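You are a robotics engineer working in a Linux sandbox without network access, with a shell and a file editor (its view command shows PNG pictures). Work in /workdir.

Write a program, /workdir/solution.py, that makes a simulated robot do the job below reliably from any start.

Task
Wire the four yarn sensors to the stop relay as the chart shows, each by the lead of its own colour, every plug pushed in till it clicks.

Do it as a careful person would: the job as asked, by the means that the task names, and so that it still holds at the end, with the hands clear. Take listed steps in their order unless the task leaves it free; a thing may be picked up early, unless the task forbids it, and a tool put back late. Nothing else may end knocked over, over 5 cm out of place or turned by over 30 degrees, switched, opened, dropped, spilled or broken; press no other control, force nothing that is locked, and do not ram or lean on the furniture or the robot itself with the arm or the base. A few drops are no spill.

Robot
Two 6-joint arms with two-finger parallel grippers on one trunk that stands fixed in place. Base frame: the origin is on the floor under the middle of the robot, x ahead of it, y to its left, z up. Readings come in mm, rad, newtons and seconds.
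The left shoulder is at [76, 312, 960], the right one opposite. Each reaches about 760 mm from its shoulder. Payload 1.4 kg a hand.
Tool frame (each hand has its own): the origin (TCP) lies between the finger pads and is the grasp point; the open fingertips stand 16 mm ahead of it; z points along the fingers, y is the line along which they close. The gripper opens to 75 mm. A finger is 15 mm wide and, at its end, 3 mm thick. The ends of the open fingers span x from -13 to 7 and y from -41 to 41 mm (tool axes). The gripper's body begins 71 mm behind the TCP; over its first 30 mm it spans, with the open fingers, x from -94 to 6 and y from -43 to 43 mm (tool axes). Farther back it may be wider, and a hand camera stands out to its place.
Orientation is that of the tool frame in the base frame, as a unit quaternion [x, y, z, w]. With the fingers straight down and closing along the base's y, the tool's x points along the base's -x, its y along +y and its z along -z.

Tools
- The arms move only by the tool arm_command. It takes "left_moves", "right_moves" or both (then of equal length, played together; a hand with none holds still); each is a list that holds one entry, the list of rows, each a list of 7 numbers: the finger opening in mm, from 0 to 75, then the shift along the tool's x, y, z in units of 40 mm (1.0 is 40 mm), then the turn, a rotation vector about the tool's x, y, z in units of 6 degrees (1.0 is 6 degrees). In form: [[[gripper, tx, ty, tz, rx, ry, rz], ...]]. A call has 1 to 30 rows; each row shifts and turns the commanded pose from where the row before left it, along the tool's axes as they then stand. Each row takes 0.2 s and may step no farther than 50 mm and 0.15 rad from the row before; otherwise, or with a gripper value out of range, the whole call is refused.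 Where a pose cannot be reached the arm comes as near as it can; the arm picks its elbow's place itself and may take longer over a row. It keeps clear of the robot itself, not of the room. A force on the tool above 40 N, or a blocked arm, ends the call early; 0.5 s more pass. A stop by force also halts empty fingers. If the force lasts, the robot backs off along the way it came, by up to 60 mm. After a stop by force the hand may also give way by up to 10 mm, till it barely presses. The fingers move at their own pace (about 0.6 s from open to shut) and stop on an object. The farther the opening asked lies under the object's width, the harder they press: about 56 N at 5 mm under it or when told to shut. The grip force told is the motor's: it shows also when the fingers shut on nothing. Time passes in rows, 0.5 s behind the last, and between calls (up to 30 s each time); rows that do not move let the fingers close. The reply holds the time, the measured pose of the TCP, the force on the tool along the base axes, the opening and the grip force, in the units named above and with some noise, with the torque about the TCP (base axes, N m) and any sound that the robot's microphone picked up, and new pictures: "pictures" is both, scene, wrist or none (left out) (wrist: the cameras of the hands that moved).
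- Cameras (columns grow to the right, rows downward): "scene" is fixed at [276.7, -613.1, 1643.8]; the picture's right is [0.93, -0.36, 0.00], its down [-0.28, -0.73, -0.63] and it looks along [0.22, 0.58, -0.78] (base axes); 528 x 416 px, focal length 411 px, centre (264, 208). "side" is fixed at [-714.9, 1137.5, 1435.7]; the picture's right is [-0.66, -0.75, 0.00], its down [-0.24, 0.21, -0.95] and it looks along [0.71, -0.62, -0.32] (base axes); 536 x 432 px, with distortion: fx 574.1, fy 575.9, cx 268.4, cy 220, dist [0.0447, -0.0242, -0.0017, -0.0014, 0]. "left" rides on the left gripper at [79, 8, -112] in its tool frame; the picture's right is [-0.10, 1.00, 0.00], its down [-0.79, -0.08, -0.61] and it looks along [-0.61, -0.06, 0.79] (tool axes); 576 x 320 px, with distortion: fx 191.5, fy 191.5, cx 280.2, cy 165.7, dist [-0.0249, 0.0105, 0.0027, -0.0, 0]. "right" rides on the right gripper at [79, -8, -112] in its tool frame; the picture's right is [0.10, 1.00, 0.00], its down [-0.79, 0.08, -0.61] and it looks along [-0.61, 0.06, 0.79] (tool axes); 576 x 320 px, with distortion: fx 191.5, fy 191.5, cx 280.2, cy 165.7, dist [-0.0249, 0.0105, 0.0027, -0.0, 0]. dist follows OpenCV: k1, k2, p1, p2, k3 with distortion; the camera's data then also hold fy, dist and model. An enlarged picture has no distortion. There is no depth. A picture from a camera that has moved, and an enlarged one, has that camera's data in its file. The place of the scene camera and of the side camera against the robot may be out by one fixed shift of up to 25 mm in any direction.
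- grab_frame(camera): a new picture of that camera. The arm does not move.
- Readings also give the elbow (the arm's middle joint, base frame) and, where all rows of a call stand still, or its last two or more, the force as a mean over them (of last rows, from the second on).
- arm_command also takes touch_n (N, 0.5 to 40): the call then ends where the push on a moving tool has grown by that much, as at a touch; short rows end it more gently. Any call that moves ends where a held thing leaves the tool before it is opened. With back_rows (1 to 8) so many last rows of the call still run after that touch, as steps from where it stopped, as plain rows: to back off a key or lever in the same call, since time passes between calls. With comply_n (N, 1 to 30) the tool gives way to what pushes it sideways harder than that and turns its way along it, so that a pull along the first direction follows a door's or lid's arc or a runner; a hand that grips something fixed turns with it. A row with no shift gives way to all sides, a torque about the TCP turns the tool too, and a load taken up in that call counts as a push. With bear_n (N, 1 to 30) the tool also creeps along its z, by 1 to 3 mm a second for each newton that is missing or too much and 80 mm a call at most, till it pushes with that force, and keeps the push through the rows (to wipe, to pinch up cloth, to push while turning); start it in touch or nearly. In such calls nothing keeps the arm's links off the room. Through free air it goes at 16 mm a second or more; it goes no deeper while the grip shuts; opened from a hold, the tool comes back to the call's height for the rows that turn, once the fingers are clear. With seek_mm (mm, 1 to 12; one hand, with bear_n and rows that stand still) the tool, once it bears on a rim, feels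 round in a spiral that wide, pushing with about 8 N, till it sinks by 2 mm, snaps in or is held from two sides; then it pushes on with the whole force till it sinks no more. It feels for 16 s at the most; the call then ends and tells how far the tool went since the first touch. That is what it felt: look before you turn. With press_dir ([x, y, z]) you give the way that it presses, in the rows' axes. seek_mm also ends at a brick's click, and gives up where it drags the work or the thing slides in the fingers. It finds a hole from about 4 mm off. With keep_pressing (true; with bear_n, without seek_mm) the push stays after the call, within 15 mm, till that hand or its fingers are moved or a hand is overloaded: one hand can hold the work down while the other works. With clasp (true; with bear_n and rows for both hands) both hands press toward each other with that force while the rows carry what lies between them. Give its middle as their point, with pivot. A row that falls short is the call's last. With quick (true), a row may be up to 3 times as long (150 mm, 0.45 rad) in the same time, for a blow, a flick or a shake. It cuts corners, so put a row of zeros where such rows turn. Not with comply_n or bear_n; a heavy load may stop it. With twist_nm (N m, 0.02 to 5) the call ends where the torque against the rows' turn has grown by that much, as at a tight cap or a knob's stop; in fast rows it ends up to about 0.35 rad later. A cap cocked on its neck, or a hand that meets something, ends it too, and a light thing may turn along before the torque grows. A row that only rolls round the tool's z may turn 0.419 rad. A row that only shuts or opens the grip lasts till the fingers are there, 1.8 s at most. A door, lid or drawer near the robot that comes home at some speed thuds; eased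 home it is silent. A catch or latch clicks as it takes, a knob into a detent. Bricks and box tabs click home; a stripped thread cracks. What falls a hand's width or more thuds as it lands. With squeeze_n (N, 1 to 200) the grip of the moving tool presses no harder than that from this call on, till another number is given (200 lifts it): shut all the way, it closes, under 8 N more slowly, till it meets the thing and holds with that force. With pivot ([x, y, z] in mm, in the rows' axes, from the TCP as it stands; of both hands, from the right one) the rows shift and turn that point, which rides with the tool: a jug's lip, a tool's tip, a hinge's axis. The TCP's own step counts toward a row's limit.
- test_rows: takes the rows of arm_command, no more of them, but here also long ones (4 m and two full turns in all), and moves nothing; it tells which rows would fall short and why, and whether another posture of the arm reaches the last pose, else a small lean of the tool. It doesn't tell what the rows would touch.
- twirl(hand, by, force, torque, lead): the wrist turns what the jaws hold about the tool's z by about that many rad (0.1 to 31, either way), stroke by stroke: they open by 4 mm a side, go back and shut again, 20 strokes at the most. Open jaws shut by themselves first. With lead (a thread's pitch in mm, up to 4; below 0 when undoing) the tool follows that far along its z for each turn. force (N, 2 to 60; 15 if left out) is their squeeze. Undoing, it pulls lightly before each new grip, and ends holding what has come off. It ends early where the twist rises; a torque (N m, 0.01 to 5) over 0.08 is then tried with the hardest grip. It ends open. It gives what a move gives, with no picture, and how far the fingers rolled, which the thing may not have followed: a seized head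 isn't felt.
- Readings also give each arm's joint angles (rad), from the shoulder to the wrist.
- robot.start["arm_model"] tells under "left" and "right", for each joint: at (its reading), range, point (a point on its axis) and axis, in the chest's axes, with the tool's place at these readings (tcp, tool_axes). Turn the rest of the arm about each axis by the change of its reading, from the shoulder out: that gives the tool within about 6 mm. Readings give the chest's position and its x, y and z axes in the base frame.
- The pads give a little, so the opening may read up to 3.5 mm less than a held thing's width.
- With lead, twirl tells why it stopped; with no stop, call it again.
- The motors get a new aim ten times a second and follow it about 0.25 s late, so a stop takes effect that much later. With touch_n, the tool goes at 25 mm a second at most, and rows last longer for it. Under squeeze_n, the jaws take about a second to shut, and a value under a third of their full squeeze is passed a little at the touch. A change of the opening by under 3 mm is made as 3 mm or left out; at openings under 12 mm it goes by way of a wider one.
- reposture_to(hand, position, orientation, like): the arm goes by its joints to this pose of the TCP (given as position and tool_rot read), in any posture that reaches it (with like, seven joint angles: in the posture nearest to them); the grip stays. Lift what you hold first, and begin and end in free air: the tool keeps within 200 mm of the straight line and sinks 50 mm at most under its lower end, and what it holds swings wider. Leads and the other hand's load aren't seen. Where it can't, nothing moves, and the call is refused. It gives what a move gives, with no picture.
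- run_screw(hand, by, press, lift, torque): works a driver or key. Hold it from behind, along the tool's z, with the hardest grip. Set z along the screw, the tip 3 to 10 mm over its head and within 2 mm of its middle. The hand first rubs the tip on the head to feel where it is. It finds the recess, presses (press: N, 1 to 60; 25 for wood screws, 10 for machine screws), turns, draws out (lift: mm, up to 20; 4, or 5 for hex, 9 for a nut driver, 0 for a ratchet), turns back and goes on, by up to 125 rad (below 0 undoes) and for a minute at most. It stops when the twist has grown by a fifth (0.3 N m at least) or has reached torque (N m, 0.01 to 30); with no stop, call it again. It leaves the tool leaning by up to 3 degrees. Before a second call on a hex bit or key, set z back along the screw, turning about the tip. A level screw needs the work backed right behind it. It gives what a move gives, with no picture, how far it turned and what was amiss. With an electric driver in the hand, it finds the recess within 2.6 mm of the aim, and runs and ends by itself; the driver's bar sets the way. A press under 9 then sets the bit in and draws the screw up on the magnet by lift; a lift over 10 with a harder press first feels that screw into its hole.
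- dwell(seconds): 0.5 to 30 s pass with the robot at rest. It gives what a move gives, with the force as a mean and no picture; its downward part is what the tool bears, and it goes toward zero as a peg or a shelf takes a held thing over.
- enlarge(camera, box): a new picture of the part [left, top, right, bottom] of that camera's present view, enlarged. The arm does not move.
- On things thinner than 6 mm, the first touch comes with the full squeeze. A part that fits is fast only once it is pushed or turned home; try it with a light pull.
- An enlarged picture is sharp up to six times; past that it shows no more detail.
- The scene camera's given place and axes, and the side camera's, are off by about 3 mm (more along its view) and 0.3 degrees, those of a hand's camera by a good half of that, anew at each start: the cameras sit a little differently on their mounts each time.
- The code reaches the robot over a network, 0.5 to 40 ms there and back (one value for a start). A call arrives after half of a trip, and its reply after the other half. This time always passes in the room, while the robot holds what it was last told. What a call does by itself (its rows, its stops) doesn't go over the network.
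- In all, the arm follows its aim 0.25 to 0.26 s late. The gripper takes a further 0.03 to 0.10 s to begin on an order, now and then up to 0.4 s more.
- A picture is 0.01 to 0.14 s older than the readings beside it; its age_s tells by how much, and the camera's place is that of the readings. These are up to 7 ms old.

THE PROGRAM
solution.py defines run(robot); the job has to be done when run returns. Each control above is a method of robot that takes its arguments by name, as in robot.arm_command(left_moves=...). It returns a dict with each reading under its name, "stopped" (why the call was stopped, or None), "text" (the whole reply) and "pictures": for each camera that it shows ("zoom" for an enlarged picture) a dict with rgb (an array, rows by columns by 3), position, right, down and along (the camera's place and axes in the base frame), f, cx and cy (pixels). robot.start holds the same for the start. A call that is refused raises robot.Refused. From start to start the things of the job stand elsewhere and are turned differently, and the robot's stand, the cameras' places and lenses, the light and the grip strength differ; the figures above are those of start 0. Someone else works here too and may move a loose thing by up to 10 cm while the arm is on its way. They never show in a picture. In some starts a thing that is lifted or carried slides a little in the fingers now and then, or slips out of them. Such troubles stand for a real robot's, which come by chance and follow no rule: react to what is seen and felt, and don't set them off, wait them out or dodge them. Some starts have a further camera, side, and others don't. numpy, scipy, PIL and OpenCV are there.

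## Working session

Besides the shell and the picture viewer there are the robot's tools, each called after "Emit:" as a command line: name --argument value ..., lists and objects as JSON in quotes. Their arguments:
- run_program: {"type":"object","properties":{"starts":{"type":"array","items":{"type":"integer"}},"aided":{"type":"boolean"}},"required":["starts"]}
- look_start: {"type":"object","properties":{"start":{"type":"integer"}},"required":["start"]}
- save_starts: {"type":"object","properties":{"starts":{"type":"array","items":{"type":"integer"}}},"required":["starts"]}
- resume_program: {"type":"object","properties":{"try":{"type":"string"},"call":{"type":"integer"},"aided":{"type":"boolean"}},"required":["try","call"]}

Start 0 reads:
clock: 0.0
left_position: [244.9, 481.8, 988.3]
left_tool_rot: [-0.002, 1.0, 0.009, -0.001]
left_wrist_force: [-0.1, -0.4, -0.3]
left_torque: [-0.02, 0.01, -0.01]
left_grip_width: 75.1
left_grip_force: 0.0
left_joint angles: [-0.663, 0.068, 0.0, 1.723, 1.342, 1.585, -0.66]
left_elbow: [89.9, 323.1, 1223.1]
right_position: [275.4, -442.5, 986.8]
right_tool_rot: [0.001, 1.0, -0.008, -0.001]
right_wrist_force: [-0.6, 0.1, -0.5]
right_torque: [-0.02, 0.05, -0.03]
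right_grip_width: 75.1
right_grip_force: 0.0
right_joint angles: [-0.494, 0.084, 0.0, 1.71, 1.34, 1.587, -0.492]
right_elbow: [97.1, -320.0, 1223.0]
chest position: [0.0, -0.0, 960.1]
chest axes: [[1.0, 0.0, 0.0], [0.0, 1.0, 0.0], [0.0, 0.0, 1.0]]
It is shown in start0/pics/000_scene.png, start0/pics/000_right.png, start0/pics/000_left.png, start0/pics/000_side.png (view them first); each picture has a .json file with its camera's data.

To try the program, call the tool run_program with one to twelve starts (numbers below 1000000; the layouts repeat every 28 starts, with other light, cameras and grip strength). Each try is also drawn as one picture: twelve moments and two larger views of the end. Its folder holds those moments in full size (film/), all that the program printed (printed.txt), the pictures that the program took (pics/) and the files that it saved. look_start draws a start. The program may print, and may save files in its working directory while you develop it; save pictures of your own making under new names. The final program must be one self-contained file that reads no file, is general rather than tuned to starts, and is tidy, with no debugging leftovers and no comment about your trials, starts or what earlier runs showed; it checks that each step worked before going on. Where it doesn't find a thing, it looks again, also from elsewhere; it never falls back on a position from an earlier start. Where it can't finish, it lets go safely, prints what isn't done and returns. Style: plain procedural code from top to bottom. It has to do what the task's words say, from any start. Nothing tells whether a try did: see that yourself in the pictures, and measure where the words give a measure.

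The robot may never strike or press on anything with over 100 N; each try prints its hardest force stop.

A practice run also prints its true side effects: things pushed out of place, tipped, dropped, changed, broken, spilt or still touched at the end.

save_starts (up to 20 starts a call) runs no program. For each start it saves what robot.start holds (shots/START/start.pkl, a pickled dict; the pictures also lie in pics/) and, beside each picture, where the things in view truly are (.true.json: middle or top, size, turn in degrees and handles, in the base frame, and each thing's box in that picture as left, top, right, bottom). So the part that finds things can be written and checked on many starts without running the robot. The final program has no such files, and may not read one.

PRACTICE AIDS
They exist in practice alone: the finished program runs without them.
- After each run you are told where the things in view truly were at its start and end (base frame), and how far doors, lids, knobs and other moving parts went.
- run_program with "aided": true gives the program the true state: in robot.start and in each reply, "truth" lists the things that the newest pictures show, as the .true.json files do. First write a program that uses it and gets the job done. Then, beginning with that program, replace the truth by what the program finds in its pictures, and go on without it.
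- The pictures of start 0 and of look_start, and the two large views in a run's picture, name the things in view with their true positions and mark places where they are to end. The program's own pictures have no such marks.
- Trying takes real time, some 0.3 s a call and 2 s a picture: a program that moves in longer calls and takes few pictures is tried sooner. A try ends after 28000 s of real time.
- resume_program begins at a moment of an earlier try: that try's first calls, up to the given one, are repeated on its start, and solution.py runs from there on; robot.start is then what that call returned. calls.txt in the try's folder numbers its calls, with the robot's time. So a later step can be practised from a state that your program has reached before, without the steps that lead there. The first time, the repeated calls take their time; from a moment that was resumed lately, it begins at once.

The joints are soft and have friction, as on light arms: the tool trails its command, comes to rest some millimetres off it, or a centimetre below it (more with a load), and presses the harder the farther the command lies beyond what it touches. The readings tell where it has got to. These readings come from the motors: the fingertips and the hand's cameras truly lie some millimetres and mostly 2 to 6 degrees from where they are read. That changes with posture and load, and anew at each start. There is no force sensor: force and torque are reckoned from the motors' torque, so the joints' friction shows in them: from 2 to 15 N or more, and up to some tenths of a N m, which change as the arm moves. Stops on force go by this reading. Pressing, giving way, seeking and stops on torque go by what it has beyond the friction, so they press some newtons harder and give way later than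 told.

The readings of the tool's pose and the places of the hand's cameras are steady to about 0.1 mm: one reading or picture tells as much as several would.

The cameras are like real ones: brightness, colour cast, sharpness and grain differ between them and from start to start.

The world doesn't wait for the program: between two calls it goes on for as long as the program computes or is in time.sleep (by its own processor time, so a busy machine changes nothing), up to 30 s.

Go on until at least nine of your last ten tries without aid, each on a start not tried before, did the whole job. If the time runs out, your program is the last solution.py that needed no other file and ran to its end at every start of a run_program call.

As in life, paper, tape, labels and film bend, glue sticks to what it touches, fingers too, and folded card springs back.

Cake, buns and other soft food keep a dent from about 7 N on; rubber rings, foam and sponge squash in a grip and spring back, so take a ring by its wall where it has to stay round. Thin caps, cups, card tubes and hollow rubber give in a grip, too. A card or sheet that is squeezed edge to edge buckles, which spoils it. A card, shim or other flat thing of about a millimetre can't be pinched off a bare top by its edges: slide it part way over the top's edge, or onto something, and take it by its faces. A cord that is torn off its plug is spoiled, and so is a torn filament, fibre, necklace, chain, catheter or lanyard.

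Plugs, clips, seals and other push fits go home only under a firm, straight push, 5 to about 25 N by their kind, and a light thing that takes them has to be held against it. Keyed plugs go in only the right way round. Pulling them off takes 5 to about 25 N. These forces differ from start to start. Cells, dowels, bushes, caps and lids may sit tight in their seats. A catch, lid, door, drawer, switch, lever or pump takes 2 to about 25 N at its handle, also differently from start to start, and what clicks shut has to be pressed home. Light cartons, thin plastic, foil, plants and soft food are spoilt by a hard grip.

```bash
cd /workdir; ls -laR . | head -50; for f in start0/pics/*.json; do echo $f; cat $f; echo; done; nproc; free -g; python3 -V; pip list 2>/dev/null
```

```text
.:
total 16
drwxr-xr-x  4 agent agent 4096 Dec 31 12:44 .
drwxr-xr-x 22 root  root  4096 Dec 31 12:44 ..
drwxr-xr-x  2 agent agent 4096 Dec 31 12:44 pics
drwxr-xr-x  3 agent agent 4096 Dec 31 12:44 start0

./pics:
total 8
drwxr-xr-x 2 agent agent 4096 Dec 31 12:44 .
drwxr-xr-x 4 agent agent 4096 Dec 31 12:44 ..

./start0:
total 12
drwxr-xr-x 3 agent agent 4096 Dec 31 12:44 .
drwxr-xr-x 4 agent agent 4096 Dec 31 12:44 ..
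drwxr-xr-x 2 agent agent 4096 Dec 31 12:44 pics

./start0/pics:
total 1192
drwxr-xr-x 2 agent agent   4096 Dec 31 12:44 .
drwxr-xr-x 3 agent agent   4096 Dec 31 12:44 ..
-rw-r--r-- 1 agent agent    273 Jan  1  1970 000_left.json
-rw-r--r-- 1 agent agent 247627 Jan  1  1970 000_left.png
-rw-r--r-- 1 agent agent    272 Jan  1  1970 000_right.json
-rw-r--r-- 1 agent agent 257730 Jan  1  1970 000_right.png
-rw-r--r-- 1 agent agent    195 Jan  1  1970 000_scene.json
-rw-r--r-- 1 agent agent 377965 Jan  1  1970 000_scene.png
-rw-r--r-- 1 agent agent    279 Jan  1  1970 000_side.json
-rw-r--r-- 1 agent agent 305515 Jan  1  1970 000_side.png
start0/pics/000_left.json
{"position": [166.0, 488.2, 1100.7], "right": [0.0949, 0.9953, 0.0171], "down": [0.7878, -0.0857, 0.6099], "along": [0.6085, -0.0444, -0.7923], "f": 191.5, "cx": 280.2, "cy": 165.7, "fy": 191.5, "dist": [-0.0249, 0.0105, 0.0027, -0.0, 0], "model": "radial", "age_s": 0.036}
start0/pics/000_right.json
{"position": [196.4, -448.3, 1099.5], "right": [-0.0951, 0.9953, -0.016], "down": [0.788, 0.0851, 0.6098], "along": [0.6083, 0.0455, -0.7925], "f": 191.5, "cx": 280.2, "cy": 165.7, "fy": 191.5, "dist": [-0.0249, 0.0105, 0.0027, -0.0, 0], "model": "radial", "age_s": 0.026}
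start0/pics/000_scene.json
{"position": [276.7, -613.1, 1643.8], "right": [0.9339, -0.3575, 0.0], "down": [-0.279, -0.7288, -0.6254], "along": [0.2236, 0.584, -0.7803], "f": 411.2, "cx": 264.0, "cy": 208.0, "age_s": 0.032}
start0/pics/000_side.json
{"position": [-714.9, 1137.5, 1435.7], "right": [-0.6574, -0.7535, 0.0], "down": [-0.2429, 0.2119, -0.9466], "along": [0.7133, -0.6223, -0.3224], "f": 574.1, "cx": 268.4, "cy": 220.0, "fy": 575.9, "dist": [0.0447, -0.0242, -0.0017, -0.0014, 0], "model": "radial", "age_s": 0.045}
2
               total        used        free      shared  buff/cache   available
Mem:               3           0           3           0           0           3
Swap:              0           0           0
Python 3.13.15
```

View /workdir/start0/pics/000_scene.png

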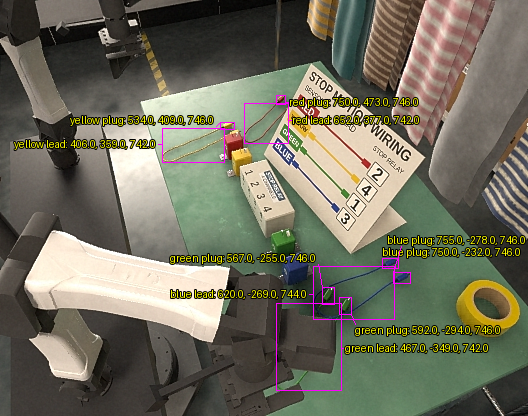

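View /workdir/start0/pics/000_right.png

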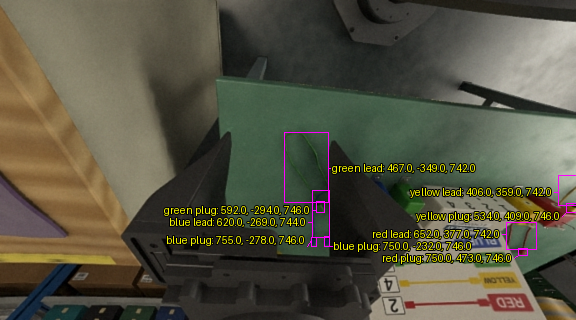

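View /workdir/start0/pics/000_left.png

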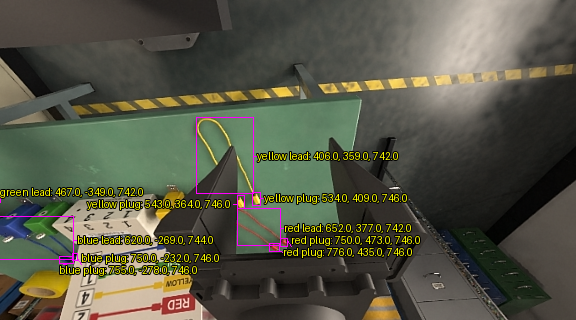

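View /workdir/start0/pics/000_side.png

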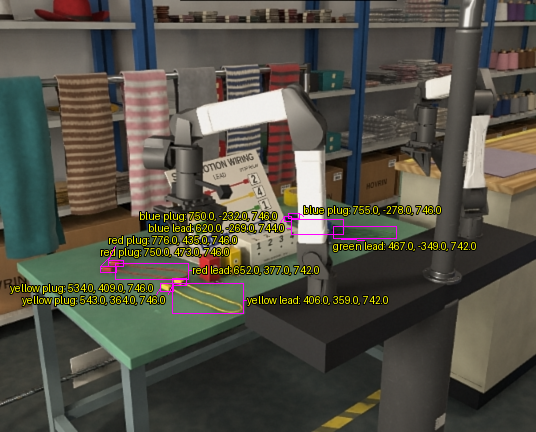

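Emit:
save_starts --starts '[0,1,2,3,4,5,6,7,8,9,10,11,12,13]'

```text
shots/0: start.pkl, pics/000_scene.true.json, pics/000_right.true.json, pics/000_left.true.json, pics/000_side.true.json
shots/1: start.pkl, pics/000_scene.true.json, pics/000_right.true.json, pics/000_left.true.json, pics/000_side.true.json
shots/2: start.pkl, pics/000_scene.true.json, pics/000_right.true.json, pics/000_left.true.json, pics/000_side.true.json
shots/3: start.pkl, pics/000_scene.true.json, pics/000_right.true.json, pics/000_left.true.json, pics/000_side.true.json
shots/4: start.pkl, pics/000_scene.true.json, pics/000_right.true.json, pics/000_left.true.json, pics/000_side.true.json
shots/5: start.pkl, pics/000_scene.true.json, pics/000_right.true.json, pics/000_left.true.json, pics/000_side.true.json
shots/6: start.pkl, pics/000_scene.true.json, pics/000_right.true.json, pics/000_left.true.json, pics/000_side.true.json
shots/7: start.pkl, pics/000_scene.true.json, pics/000_right.true.json, pics/000_left.true.json, pics/000_side.true.json
shots/8: start.pkl, pics/000_scene.true.json, pics/000_right.true.json, pics/000_left.true.json, pics/000_side.true.json
shots/9: start.pkl, pics/000_scene.true.json, pics/000_right.true.json, pics/000_left.true.json, pics/000_side.true.json
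shots/10: start.pkl, pics/000_scene.true.json, pics/000_right.true.json, pics/000_left.true.json, pics/000_side.true.json
shots/11: start.pkl, pics/000_scene.true.json, pics/000_right.true.json, pics/000_left.true.json, pics/000_side.true.json
shots/12: start.pkl, pics/000_scene.true.json, pics/000_right.true.json, pics/000_left.true.json, pics/000_side.true.json
shots/13: start.pkl, pics/000_scene.true.json, pics/000_right.true.json, pics/000_left.true.json, pics/000_side.true.json
```

```bash
cd /workdir; ls -R shots | head -40; python3 -c "
import numpy, scipy, cv2, PIL; print(numpy.__version__, scipy.__version__, cv2.__version__, PIL.__version__)"; python3 -c "import matplotlib" ; python3 -c "import torch"; python3 -c "import sklearn"; which gcc g++ cc; df -h /workdir /tmp
```

```text
shots:
0
1
10
11
12
13
2
3
4
5
6
7
8
9

shots/0:
pics
start.pkl

shots/0/pics:
000_left.json
000_left.png
000_left.true.json
000_right.json
000_right.png
000_right.true.json
000_scene.json
000_scene.png
000_scene.true.json
000_side.json
000_side.png
000_side.true.json

shots/1:
pics
start.pkl

shots/1/pics:
000_left.json
2.3.5 1.16.1 4.12.0 12.3.0
Filesystem      Size  Used Avail Use% Mounted on
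/dev/vda        252G  1.4G   80G   2% /
/dev/vda        252G  1.4G   80G   2% /Traceback (most recent call last):
  File "<string>", line 1, in <module>
    import matplotlib
ModuleNotFoundError: No module named 'matplotlib'
Traceback (most recent call last):
  File "<string>", line 1, in <module>
    import torch
ModuleNotFoundError: No module named 'torch'
Traceback (most recent call last):
  File "<string>", line 1, in <module>
    import sklearn
ModuleNotFoundError: No module named 'sklearn'
which: no gcc in (/usr/local/sbin:/usr/local/bin:/usr/sbin:/usr/bin:/sbin:/bin)
which: no g++ in (/usr/local/sbin:/usr/local/bin:/usr/sbin:/usr/bin:/sbin:/bin)
which: no cc in (/usr/local/sbin:/usr/local/bin:/usr/sbin:/usr/bin:/sbin:/bin)
```

Emit:
save_starts --starts '[14,15,16,17,18,19,20,21,22,23,24,25,26,27]'

```text
shots/14: start.pkl, pics/000_scene.true.json, pics/000_right.true.json, pics/000_left.true.json, pics/000_side.true.json
shots/15: start.pkl, pics/000_scene.true.json, pics/000_right.true.json, pics/000_left.true.json, pics/000_side.true.json
shots/16: start.pkl, pics/000_scene.true.json, pics/000_right.true.json, pics/000_left.true.json, pics/000_side.true.json
shots/17: start.pkl, pics/000_scene.true.json, pics/000_right.true.json, pics/000_left.true.json, pics/000_side.true.json
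shots/18: start.pkl, pics/000_scene.true.json, pics/000_right.true.json, pics/000_left.true.json, pics/000_side.true.json
shots/19: start.pkl, pics/000_scene.true.json, pics/000_right.true.json, pics/000_left.true.json, pics/000_side.true.json
shots/20: start.pkl, pics/000_scene.true.json, pics/000_right.true.json, pics/000_left.true.json, pics/000_side.true.json
shots/21: start.pkl, pics/000_scene.true.json, pics/000_right.true.json, pics/000_left.true.json, pics/000_side.true.json
shots/22: start.pkl, pics/000_scene.true.json, pics/000_right.true.json, pics/000_left.true.json, pics/000_side.true.json
shots/23: start.pkl, pics/000_scene.true.json, pics/000_right.true.json, pics/000_left.true.json, pics/000_side.true.json
shots/24: start.pkl, pics/000_scene.true.json, pics/000_right.true.json, pics/000_left.true.json, pics/000_side.true.json
shots/25: start.pkl, pics/000_scene.true.json, pics/000_right.true.json, pics/000_left.true.json, pics/000_side.true.json
shots/26: start.pkl, pics/000_scene.true.json, pics/000_right.true.json, pics/000_left.true.json, pics/000_side.true.json
shots/27: start.pkl, pics/000_scene.true.json, pics/000_right.true.json, pics/000_left.true.json, pics/000_side.true.json
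```

```bash
cd /workdir; cat shots/0/pics/000_scene.true.json; echo; python3 -c "
import pickle
d=pickle.load(open('shots/0/start.pkl','rb'))
for k,v in d.items():
    if k=='pictures':
        for c,p in v.items(): print(c,{a:(b if a!='rgb' else b.shape) for a,b in p.items()})
    else: print(k,v)
"
```

```text
{"time_s": 0.0, "things": [{"name": "red lead", "centre": [652.0, 377.0, 742.0], "corners": [[731.0, 460.0, 746.0], [566.0, 332.0, 742.0], [581.0, 310.0, 742.0], [757.0, 422.0, 746.0]], "top_z": 746.0, "box": [244, 103, 288, 143]}, {"name": "red plug", "centre": [750.0, 473.0, 746.0], "size": [13.0, 13.0, 50.0], "yaw": -56.0, "tilt": 90, "foot_top_z": [740.0, 753.0], "box": [276, 95, 285, 104]}, {"name": "red plug", "centre": [776.0, 435.0, 746.0], "size": [13.0, 13.0, 50.0], "yaw": -56.0, "tilt": 90, "foot_top_z": [740.0, 753.0]}, {"name": "yellow lead", "centre": [406.0, 359.0, 742.0], "corners": [[512.0, 404.0, 746.0], [309.0, 356.0, 742.0], [313.0, 323.0, 742.0], [521.0, 359.0, 746.0]], "top_z": 746.0, "box": [162, 128, 224, 162]}, {"name": "yellow plug", "centre": [534.0, 409.0, 746.0], "size": [13.0, 13.0, 50.0], "yaw": -79.0, "tilt": 90, "foot_top_z": [740.0, 753.0], "box": [220, 122, 234, 129]}, {"name": "yellow plug", "centre": [543.0, 364.0, 746.0], "size": [13.0, 13.0, 50.0], "yaw": -79.0, "tilt": 90, "foot_top_z": [740.0, 753.0]}, {"name": "green lead", "centre": [467.0, -349.0, 742.0], "corners": [[548.0, -268.0, 746.0], [378.0, -385.0, 742.0], [396.0, -413.0, 742.0], [573.0, -306.0, 746.0]], "top_z": 746.0, "box": [276, 303, 341, 390]}, {"name": "green plug", "centre": [567.0, -255.0, 746.0], "size": [13.0, 13.0, 50.0], "yaw": -56.0, "tilt": 90, "foot_top_z": [740.0, 753.0], "box": [322, 287, 334, 304]}, {"name": "green plug", "centre": [592.0, -294.0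, 746.0], "size": [13.0, 13.0, 50.0], "yaw": -56.0, "tilt": 90, "foot_top_z": [740.0, 753.0], "box": [339, 297, 351, 314]}, {"name": "blue lead", "centre": [620.0, -269.0, 744.0], "corners": [[727.0, -234.0, 746.0], [534.0, -252.0, 744.0], [539.0, -304.0, 750.0], [732.0, -280.0, 746.0]], "top_z": 750.0, "box": [313, 266, 394, 319]}, {"name": "blue plug", "centre": [750.0, -232.0, 746.0], "size": [13.0, 13.0, 50.0], "yaw": -84.0, "tilt": 90, "foot_top_z": [740.0, 753.0], "box": [382, 258, 398, 268]}, {"name": "blue plug", "centre": [755.0, -278.0, 746.0], "size": [13.0, 13.0, 50.0], "yaw": -84.0, "tilt": 90, "foot_top_z": [740.0, 753.0], "box": [393, 272, 410, 283]}]}
stopped None
text clock: 0.0
left_position: [244.9, 481.8, 988.3]
left_tool_rot: [-0.002, 1.0, 0.009, -0.001]
left_wrist_force: [-0.1, -0.4, -0.3]
left_torque: [-0.02, 0.01, -0.01]
left_grip_width: 75.1
left_grip_force: 0.0
left_joint angles: [-0.663, 0.068, 0.0, 1.723, 1.342, 1.585, -0.66]
left_elbow: [89.9, 323.1, 1223.1]
right_position: [275.4, -442.5, 986.8]
right_tool_rot: [0.001, 1.0, -0.008, -0.001]
right_wrist_force: [-0.6, 0.1, -0.5]
right_torque: [-0.02, 0.05, -0.03]
right_grip_width: 75.1
right_grip_force: 0.0
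right_joint angles: [-0.494, 0.084, 0.0, 1.71, 1.34, 1.587, -0.492]
right_elbow: [97.1, -320.0, 1223.0]
chest position: [0.0, -0.0, 960.1]
chest axes: [[1.0, 0.0, 0.0], [0.0, 1.0, 0.0], [0.0, 0.0, 1.0]]
clock 0.0
left_position [244.9, 481.8, 988.3]
left_tool_rot [-0.002, 1.0, 0.009, -0.001]
left_wrist_force [-0.1, -0.4, -0.3]
left_torque [-0.02, 0.01, -0.01]
left_grip_width 75.1
left_grip_force 0.0
left_joint angles [-0.663, 0.068, 0.0, 1.723, 1.342, 1.585, -0.66]
left_elbow [89.9, 323.1, 1223.1]
right_position [275.4, -442.5, 986.8]
right_tool_rot [0.001, 1.0, -0.008, -0.001]
right_wrist_force [-0.6, 0.1, -0.5]
right_torque [-0.02, 0.05, -0.03]
right_grip_width 75.1
right_grip_force 0.0
right_joint angles [-0.494, 0.084, 0.0, 1.71, 1.34, 1.587, -0.492]
right_elbow [97.1, -320.0, 1223.0]
chest position [0.0, -0.0, 960.1]
chest axes [[1.0, 0.0, 0.0], [0.0, 1.0, 0.0], [0.0, 0.0, 1.0]]
scene {'position': array([ 276.7, -613.1, 1643.8]), 'right': array([ 0.9339, -0.3575,  0.    ]), 'down': array([-0.279 , -0.7288, -0.6254]), 'along': array([ 0.2236,  0.584 , -0.7803]), 'f': 411.2, 'cx': 264.0, 'cy': 208.0, 'age_s': 0.032, 'rgb': (416, 528, 3)}
right {'position': array([ 196.4, -448.3, 1099.5]), 'right': array([-0.0951,  0.9953, -0.016 ]), 'down': array([0.788 , 0.0851, 0.6098]), 'along': array([ 0.6083,  0.0455, -0.7925]), 'f': 191.5, 'cx': 280.2, 'cy': 165.7, 'fy': 191.5, 'dist': array([-0.0249,  0.0105,  0.0027, -0.    ,  0.    ]), 'model': 'radial', 'age_s': 0.026, 'rgb': (320, 576, 3)}
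left {'position': array([ 166. ,  488.2, 1100.7]), 'right': array([0.0949, 0.9953, 0.0171]), 'down': array([ 0.7878, -0.0857,  0.6099]), 'along': array([ 0.6085, -0.0444, -0.7923]), 'f': 191.5, 'cx': 280.2, 'cy': 165.7, 'fy': 191.5, 'dist': array([-0.0249,  0.0105,  0.0027, -0.    ,  0.    ]), 'model': 'radial', 'age_s': 0.036, 'rgb': (320, 576, 3)}
side {'position': array([-714.9, 1137.5, 1435.7]), 'right': array([-0.6574, -0.7535,  0.    ]), 'down': array([-0.2429,  0.2119, -0.9466]), 'along': array([ 0.7133, -0.6223, -0.3224]), 'f': 574.1, 'cx': 268.4, 'cy': 220.0, 'fy': 575.9, 'dist': array([ 0.0447, -0.0242, -0.0017, -0.0014,  0.    ]), 'model': 'radial', 'age_s': 0.045, 'rgb': (432, 536, 3)}
arm_model {'left': {'at': [-0.66357, 0.06859, 0.0, 1.72194, 1.34181, 1.58511, -0.66061], 'range': [[-2.58309, 3.01942], [-1.53589, 2.05949], [0.0, 0.0], [0.03491, 3.05433], [-1.53589, 1.53589], [0.03491, 3.10669], [-2.05949, 2.05949]], 'point': [[60.0, 300.0, -40.9], [75.8, 312.3, 0.0], [75.8, 312.3, 0.0], [90.0, 323.5, 263.4], [288.7, 478.8, 268.5], [320.4, 503.5, 194.9], [289.2, 479.8, 159.2]], 'axis': [[0.0, 0.0, -1.0], [-0.6159, 0.7878, 0.0], [0.0, 0.0, 0.0], [-0.6159, 0.7878, 0.0], [-0.6159, 0.7878, 0.0], [0.7878, 0.6158, 0.0091], [0.0016, -0.0169, 0.9999]], 'slides': [False, False, False, False, False, False, False], 'tcp': [245.0, 481.9, 28.3], 'tool_axes': [[-1.0, -0.003, 0.0016], [-0.0029, 0.9999, 0.0169], [-0.0016, 0.0169, -0.9999]]}, 'right': {'at': [-0.49323, 0.08395, 0.0, 1.71112, 1.34041, 1.58633, -0.49131], 'range': [[-2.58309, 3.01942], [-1.53589, 2.05949], [0.0, 0.0], [0.03491, 3.05433], [-1.53589, 1.53589], [0.03491, 3.10669], [-2.05949, 2.05949]], 'point': [[60.0, -300.0, -40.9], [77.6, -309.4, 0.0], [77.6, -309.4, 0.0], [97.1, -319.9, 263.1], [319.3, -439.3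, 267.1], [354.5, -458.3, 193.3], [319.6, -440.1, 157.8]], 'axis': [[0.0, 0.0, 1.0], [0.4734, 0.8808, 0.0], [0.0, 0.0, 0.0], [0.4734, 0.8808, 0.0], [0.4734, 0.8808, 0.0], [-0.8808, 0.4734, -0.006], [-0.002, -0.0165, -0.9999]], 'slides': [False, False, False, False, False, False, False], 'tcp': [275.3, -442.2, 26.9], 'tool_axes': [[-1.0, 0.0019, 0.002], [0.0019, 0.9999, -0.0165], [-0.002, -0.0165, -0.9999]]}}
```

```bash
cd /workdir; mkdir -p dev/v; cat > dev/mont.py <<'EOF'
import pickle,sys,numpy as np,cv2
def mont(ims,cols,w,h):
    rows=(len(ims)+cols-1)//cols
    M=np.zeros((rows*h,cols*w,3),np.uint8)
    for i,im in enumerate(ims):
        s=min(w/im.shape[1],h/im.shape[0])
        r=cv2.resize(im,None,fx=s,fy=s,interpolation=cv2.INTER_AREA if s<1 else cv2.INTER_CUBIC)
        r=r[:h,:w]
        M[(i//cols)*h:(i//cols)*h+r.shape[0],(i%cols)*w:(i%cols)*w+r.shape[1]]=r
    return M
if __name__=='__main__':
  for k in range(0,28,6):
    ims=[]
    for s in range(k,min(28,k+6)):
        d=pickle.load(open(f'shots/{s}/start.pkl','rb'))
        im=d['pictures']['scene']['rgb'].copy()
        cv2.putText(im,str(s),(5,25),0,0.8,(255,255,0),2)
        ims.append(im)
        p=d['pictures']['scene']; l=d['pictures']['left']
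        print(s,list(d['pictures']),im.shape,p['position'],p['along'],p['f'],p.get('dist'),l['rgb'].shape,l['f'],l.get('model'),l.get('dist'))
    cv2.imwrite(f'dev/v/scenes{k}.png',mont(ims,3,600,460)[...,::-1])
EOF
python3 dev/mont.py
```

```text
0 ['scene', 'right', 'left', 'side'] (416, 528, 3) [ 276.7 -613.1 1643.8] [ 0.2236  0.584  -0.7803] 411.2 None (320, 576, 3) 191.5 radial [-0.0249  0.0105  0.0027 -0.      0.    ]
1 ['scene', 'right', 'left', 'side'] (416, 528, 3) [ 301.3 -580.3 1723.9] [ 0.2069  0.5031 -0.8391] 432.0 None (320, 576, 3) 191.5 radial [-0.0249  0.0105  0.0027 -0.      0.    ]
2 ['scene', 'right', 'left', 'side'] (416, 528, 3) [ 282.8  547.3 1653.7] [ 0.2367 -0.5682 -0.7881] 439.9 None (320, 576, 3) 191.5 radial [-0.0249  0.0105  0.0027 -0.      0.    ]
3 ['scene', 'right', 'left', 'side'] (416, 528, 3) [ 324.6  824.8 1434.5] [ 0.1917 -0.7436 -0.6405] 412.0 None (320, 576, 3) 191.5 radial [-0.0249  0.0105  0.0027 -0.      0.    ]
4 ['scene', 'right', 'left', 'side'] (416, 528, 3) [ 437.6  875.2 1880.6] [ 0.0689 -0.64   -0.7653] 522.6 None (320, 576, 3) 191.5 radial [-0.0249  0.0105  0.0027 -0.      0.    ]
5 ['scene', 'right', 'left', 'side'] (416, 528, 3) [ 259.9  527.4 1691.4] [ 0.2309 -0.5105 -0.8283] 422.9 None (320, 576, 3) 191.5 radial [-0.0249  0.0105  0.0027 -0.      0.    ]
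6 ['scene', 'right', 'left', 'side'] (416, 528, 3) [ 268.9  752.5 1515.6] [ 0.2815 -0.6752 -0.6818] 462.5 None (320, 576, 3) 191.5 radial [-0.0249  0.0105  0.0027 -0.      0.    ]
7 ['scene', 'right', 'left', 'side'] (416, 528, 3) [ 411.2  840.7 1585.6] [ 0.0611 -0.6613 -0.7476] 394.2 None (320, 576, 3) 191.5 radial [-0.0249  0.0105  0.0027 -0.      0.    ]
8 ['scene', 'right', 'left', 'side'] (416, 528, 3) [ 304.9  707.5 1540.4] [ 0.2279 -0.6779 -0.6989] 453.0 None (320, 576, 3) 191.5 radial [-0.0249  0.0105  0.0027 -0.      0.    ]
9 ['scene', 'right', 'left', 'side'] (416, 528, 3) [ 338.3  692.8 1572. ] [ 0.1637 -0.6417 -0.7493] 397.5 None (320, 576, 3) 191.5 radial [-0.0249  0.0105  0.0027 -0.      0.    ]
10 ['scene', 'right', 'left', 'side'] (416, 528, 3) [ 466.   682.  1533.1] [ 0.0507 -0.6986 -0.7137] 394.9 None (320, 576, 3) 191.5 radial [-0.0249  0.0105  0.0027 -0.      0.    ]
11 ['scene', 'right', 'left', 'side'] (416, 528, 3) [ 468.6 1061.8 1765.7] [ 0.0605 -0.7291 -0.6817] 571.5 None (320, 576, 3) 191.5 radial [-0.0249  0.0105  0.0027 -0.      0.    ]
12 ['scene', 'right', 'left', 'side'] (416, 528, 3) [ 398.3  752.8 1530.4] [ 0.1767 -0.7062 -0.6856] 454.6 None (320, 576, 3) 191.5 radial [-0.0249  0.0105  0.0027 -0.      0.    ]
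13 ['scene', 'right', 'left', 'side'] (416, 528, 3) [ 323.8  718.4 1557.4] [ 0.1581 -0.6326 -0.7581] 379.3 None (320, 576, 3) 191.5 radial [-0.0249  0.0105  0.0027 -0.      0.    ]
14 ['scene', 'right', 'left', 'side'] (416, 528, 3) [ 159.7 -429.  1716.6] [ 0.3335  0.435  -0.8364] 483.3 None (320, 576, 3) 191.5 radial [-0.0249  0.0105  0.0027 -0.      0.    ]
15 ['scene', 'right', 'left', 'side'] (416, 528, 3) [ 559.8  769.9 1493.7] [-0.1033 -0.7192 -0.6871] 410.3 None (320, 576, 3) 191.5 radial [-0.0249  0.0105  0.0027 -0.      0.    ]
16 ['scene', 'right', 'left', 'side'] (416, 528, 3) [ -60.5 -699.8 1907.7] [ 0.3701  0.4927 -0.7876] 555.9 None (320, 576, 3) 191.5 radial [-0.0249  0.0105  0.0027 -0.      0.    ]
17 ['scene', 'right', 'left', 'side'] (416, 528, 3) [ 454.7  957.7 1856. ] [ 0.0528 -0.6675 -0.7427] 542.0 None (320, 576, 3) 191.5 radial [-0.0249  0.0105  0.0027 -0.      0.    ]
18 ['scene', 'right', 'left', 'side'] (416, 528, 3) [ 243.1 -629.8 1640.9] [ 0.257   0.5749 -0.7768] 429.6 None (320, 576, 3) 191.5 radial [-0.0249  0.0105  0.0027 -0.      0.    ]
19 ['scene', 'right', 'left', 'side'] (416, 528, 3) [ 220.8  470.4 1721.2] [ 0.3    -0.4789 -0.825 ] 468.8 None (320, 576, 3) 191.5 radial [-0.0249  0.0105  0.0027 -0.      0.    ]
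20 ['scene', 'right', 'left', 'side'] (416, 528, 3) [ 438.1 1109.8 1754.3] [ 0.0892 -0.7328 -0.6746] 565.6 None (320, 576, 3) 191.5 radial [-0.0249  0.0105  0.0027 -0.      0.    ]
21 ['scene', 'right', 'left', 'side'] (416, 528, 3) [  21.1  351.9 1704.3] [ 0.4007 -0.2908 -0.8688] 422.1 None (320, 576, 3) 191.5 radial [-0.0249  0.0105  0.0027 -0.      0.    ]
22 ['scene', 'right', 'left', 'side'] (416, 528, 3) [ 269.2 1105.8 1667.7] [ 0.2141 -0.7642 -0.6084] 571.5 None (320, 576, 3) 191.5 radial [-0.0249  0.0105  0.0027 -0.      0.    ]
23 ['scene', 'right', 'left', 'side'] (416, 528, 3) [ 404.2 -841.1 1386.1] [ 0.171   0.7936 -0.5839] 457.2 None (320, 576, 3) 191.5 radial [-0.0249  0.0105  0.0027 -0.      0.    ]
24 ['scene', 'right', 'left', 'side'] (416, 528, 3) [ 215.7 -641.3 1642.6] [ 0.2544  0.5204 -0.8151] 374.2 None (320, 576, 3) 191.5 radial [-0.0249  0.0105  0.0027 -0.      0.    ]
25 ['scene', 'right', 'left', 'side'] (416, 528, 3) [ 300.9  696.7 1576.2] [ 0.2378 -0.6531 -0.719 ] 455.9 None (320, 576, 3) 191.5 radial [-0.0249  0.0105  0.0027 -0.      0.    ]
26 ['scene', 'right', 'left', 'side'] (416, 528, 3) [ 194.6 -576.3 1657.1] [ 0.3237  0.5556 -0.7658] 499.6 None (320, 576, 3) 191.5 radial [-0.0249  0.0105  0.0027 -0.      0.    ]
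27 ['scene', 'right', 'left', 'side'] (416, 528, 3) [ 309.6 -800.3 1465.1] [ 0.2629  0.7214 -0.6407] 469.6 None (320, 576, 3) 191.5 radial [-0.0249  0.0105  0.0027 -0.      0.    ]
```

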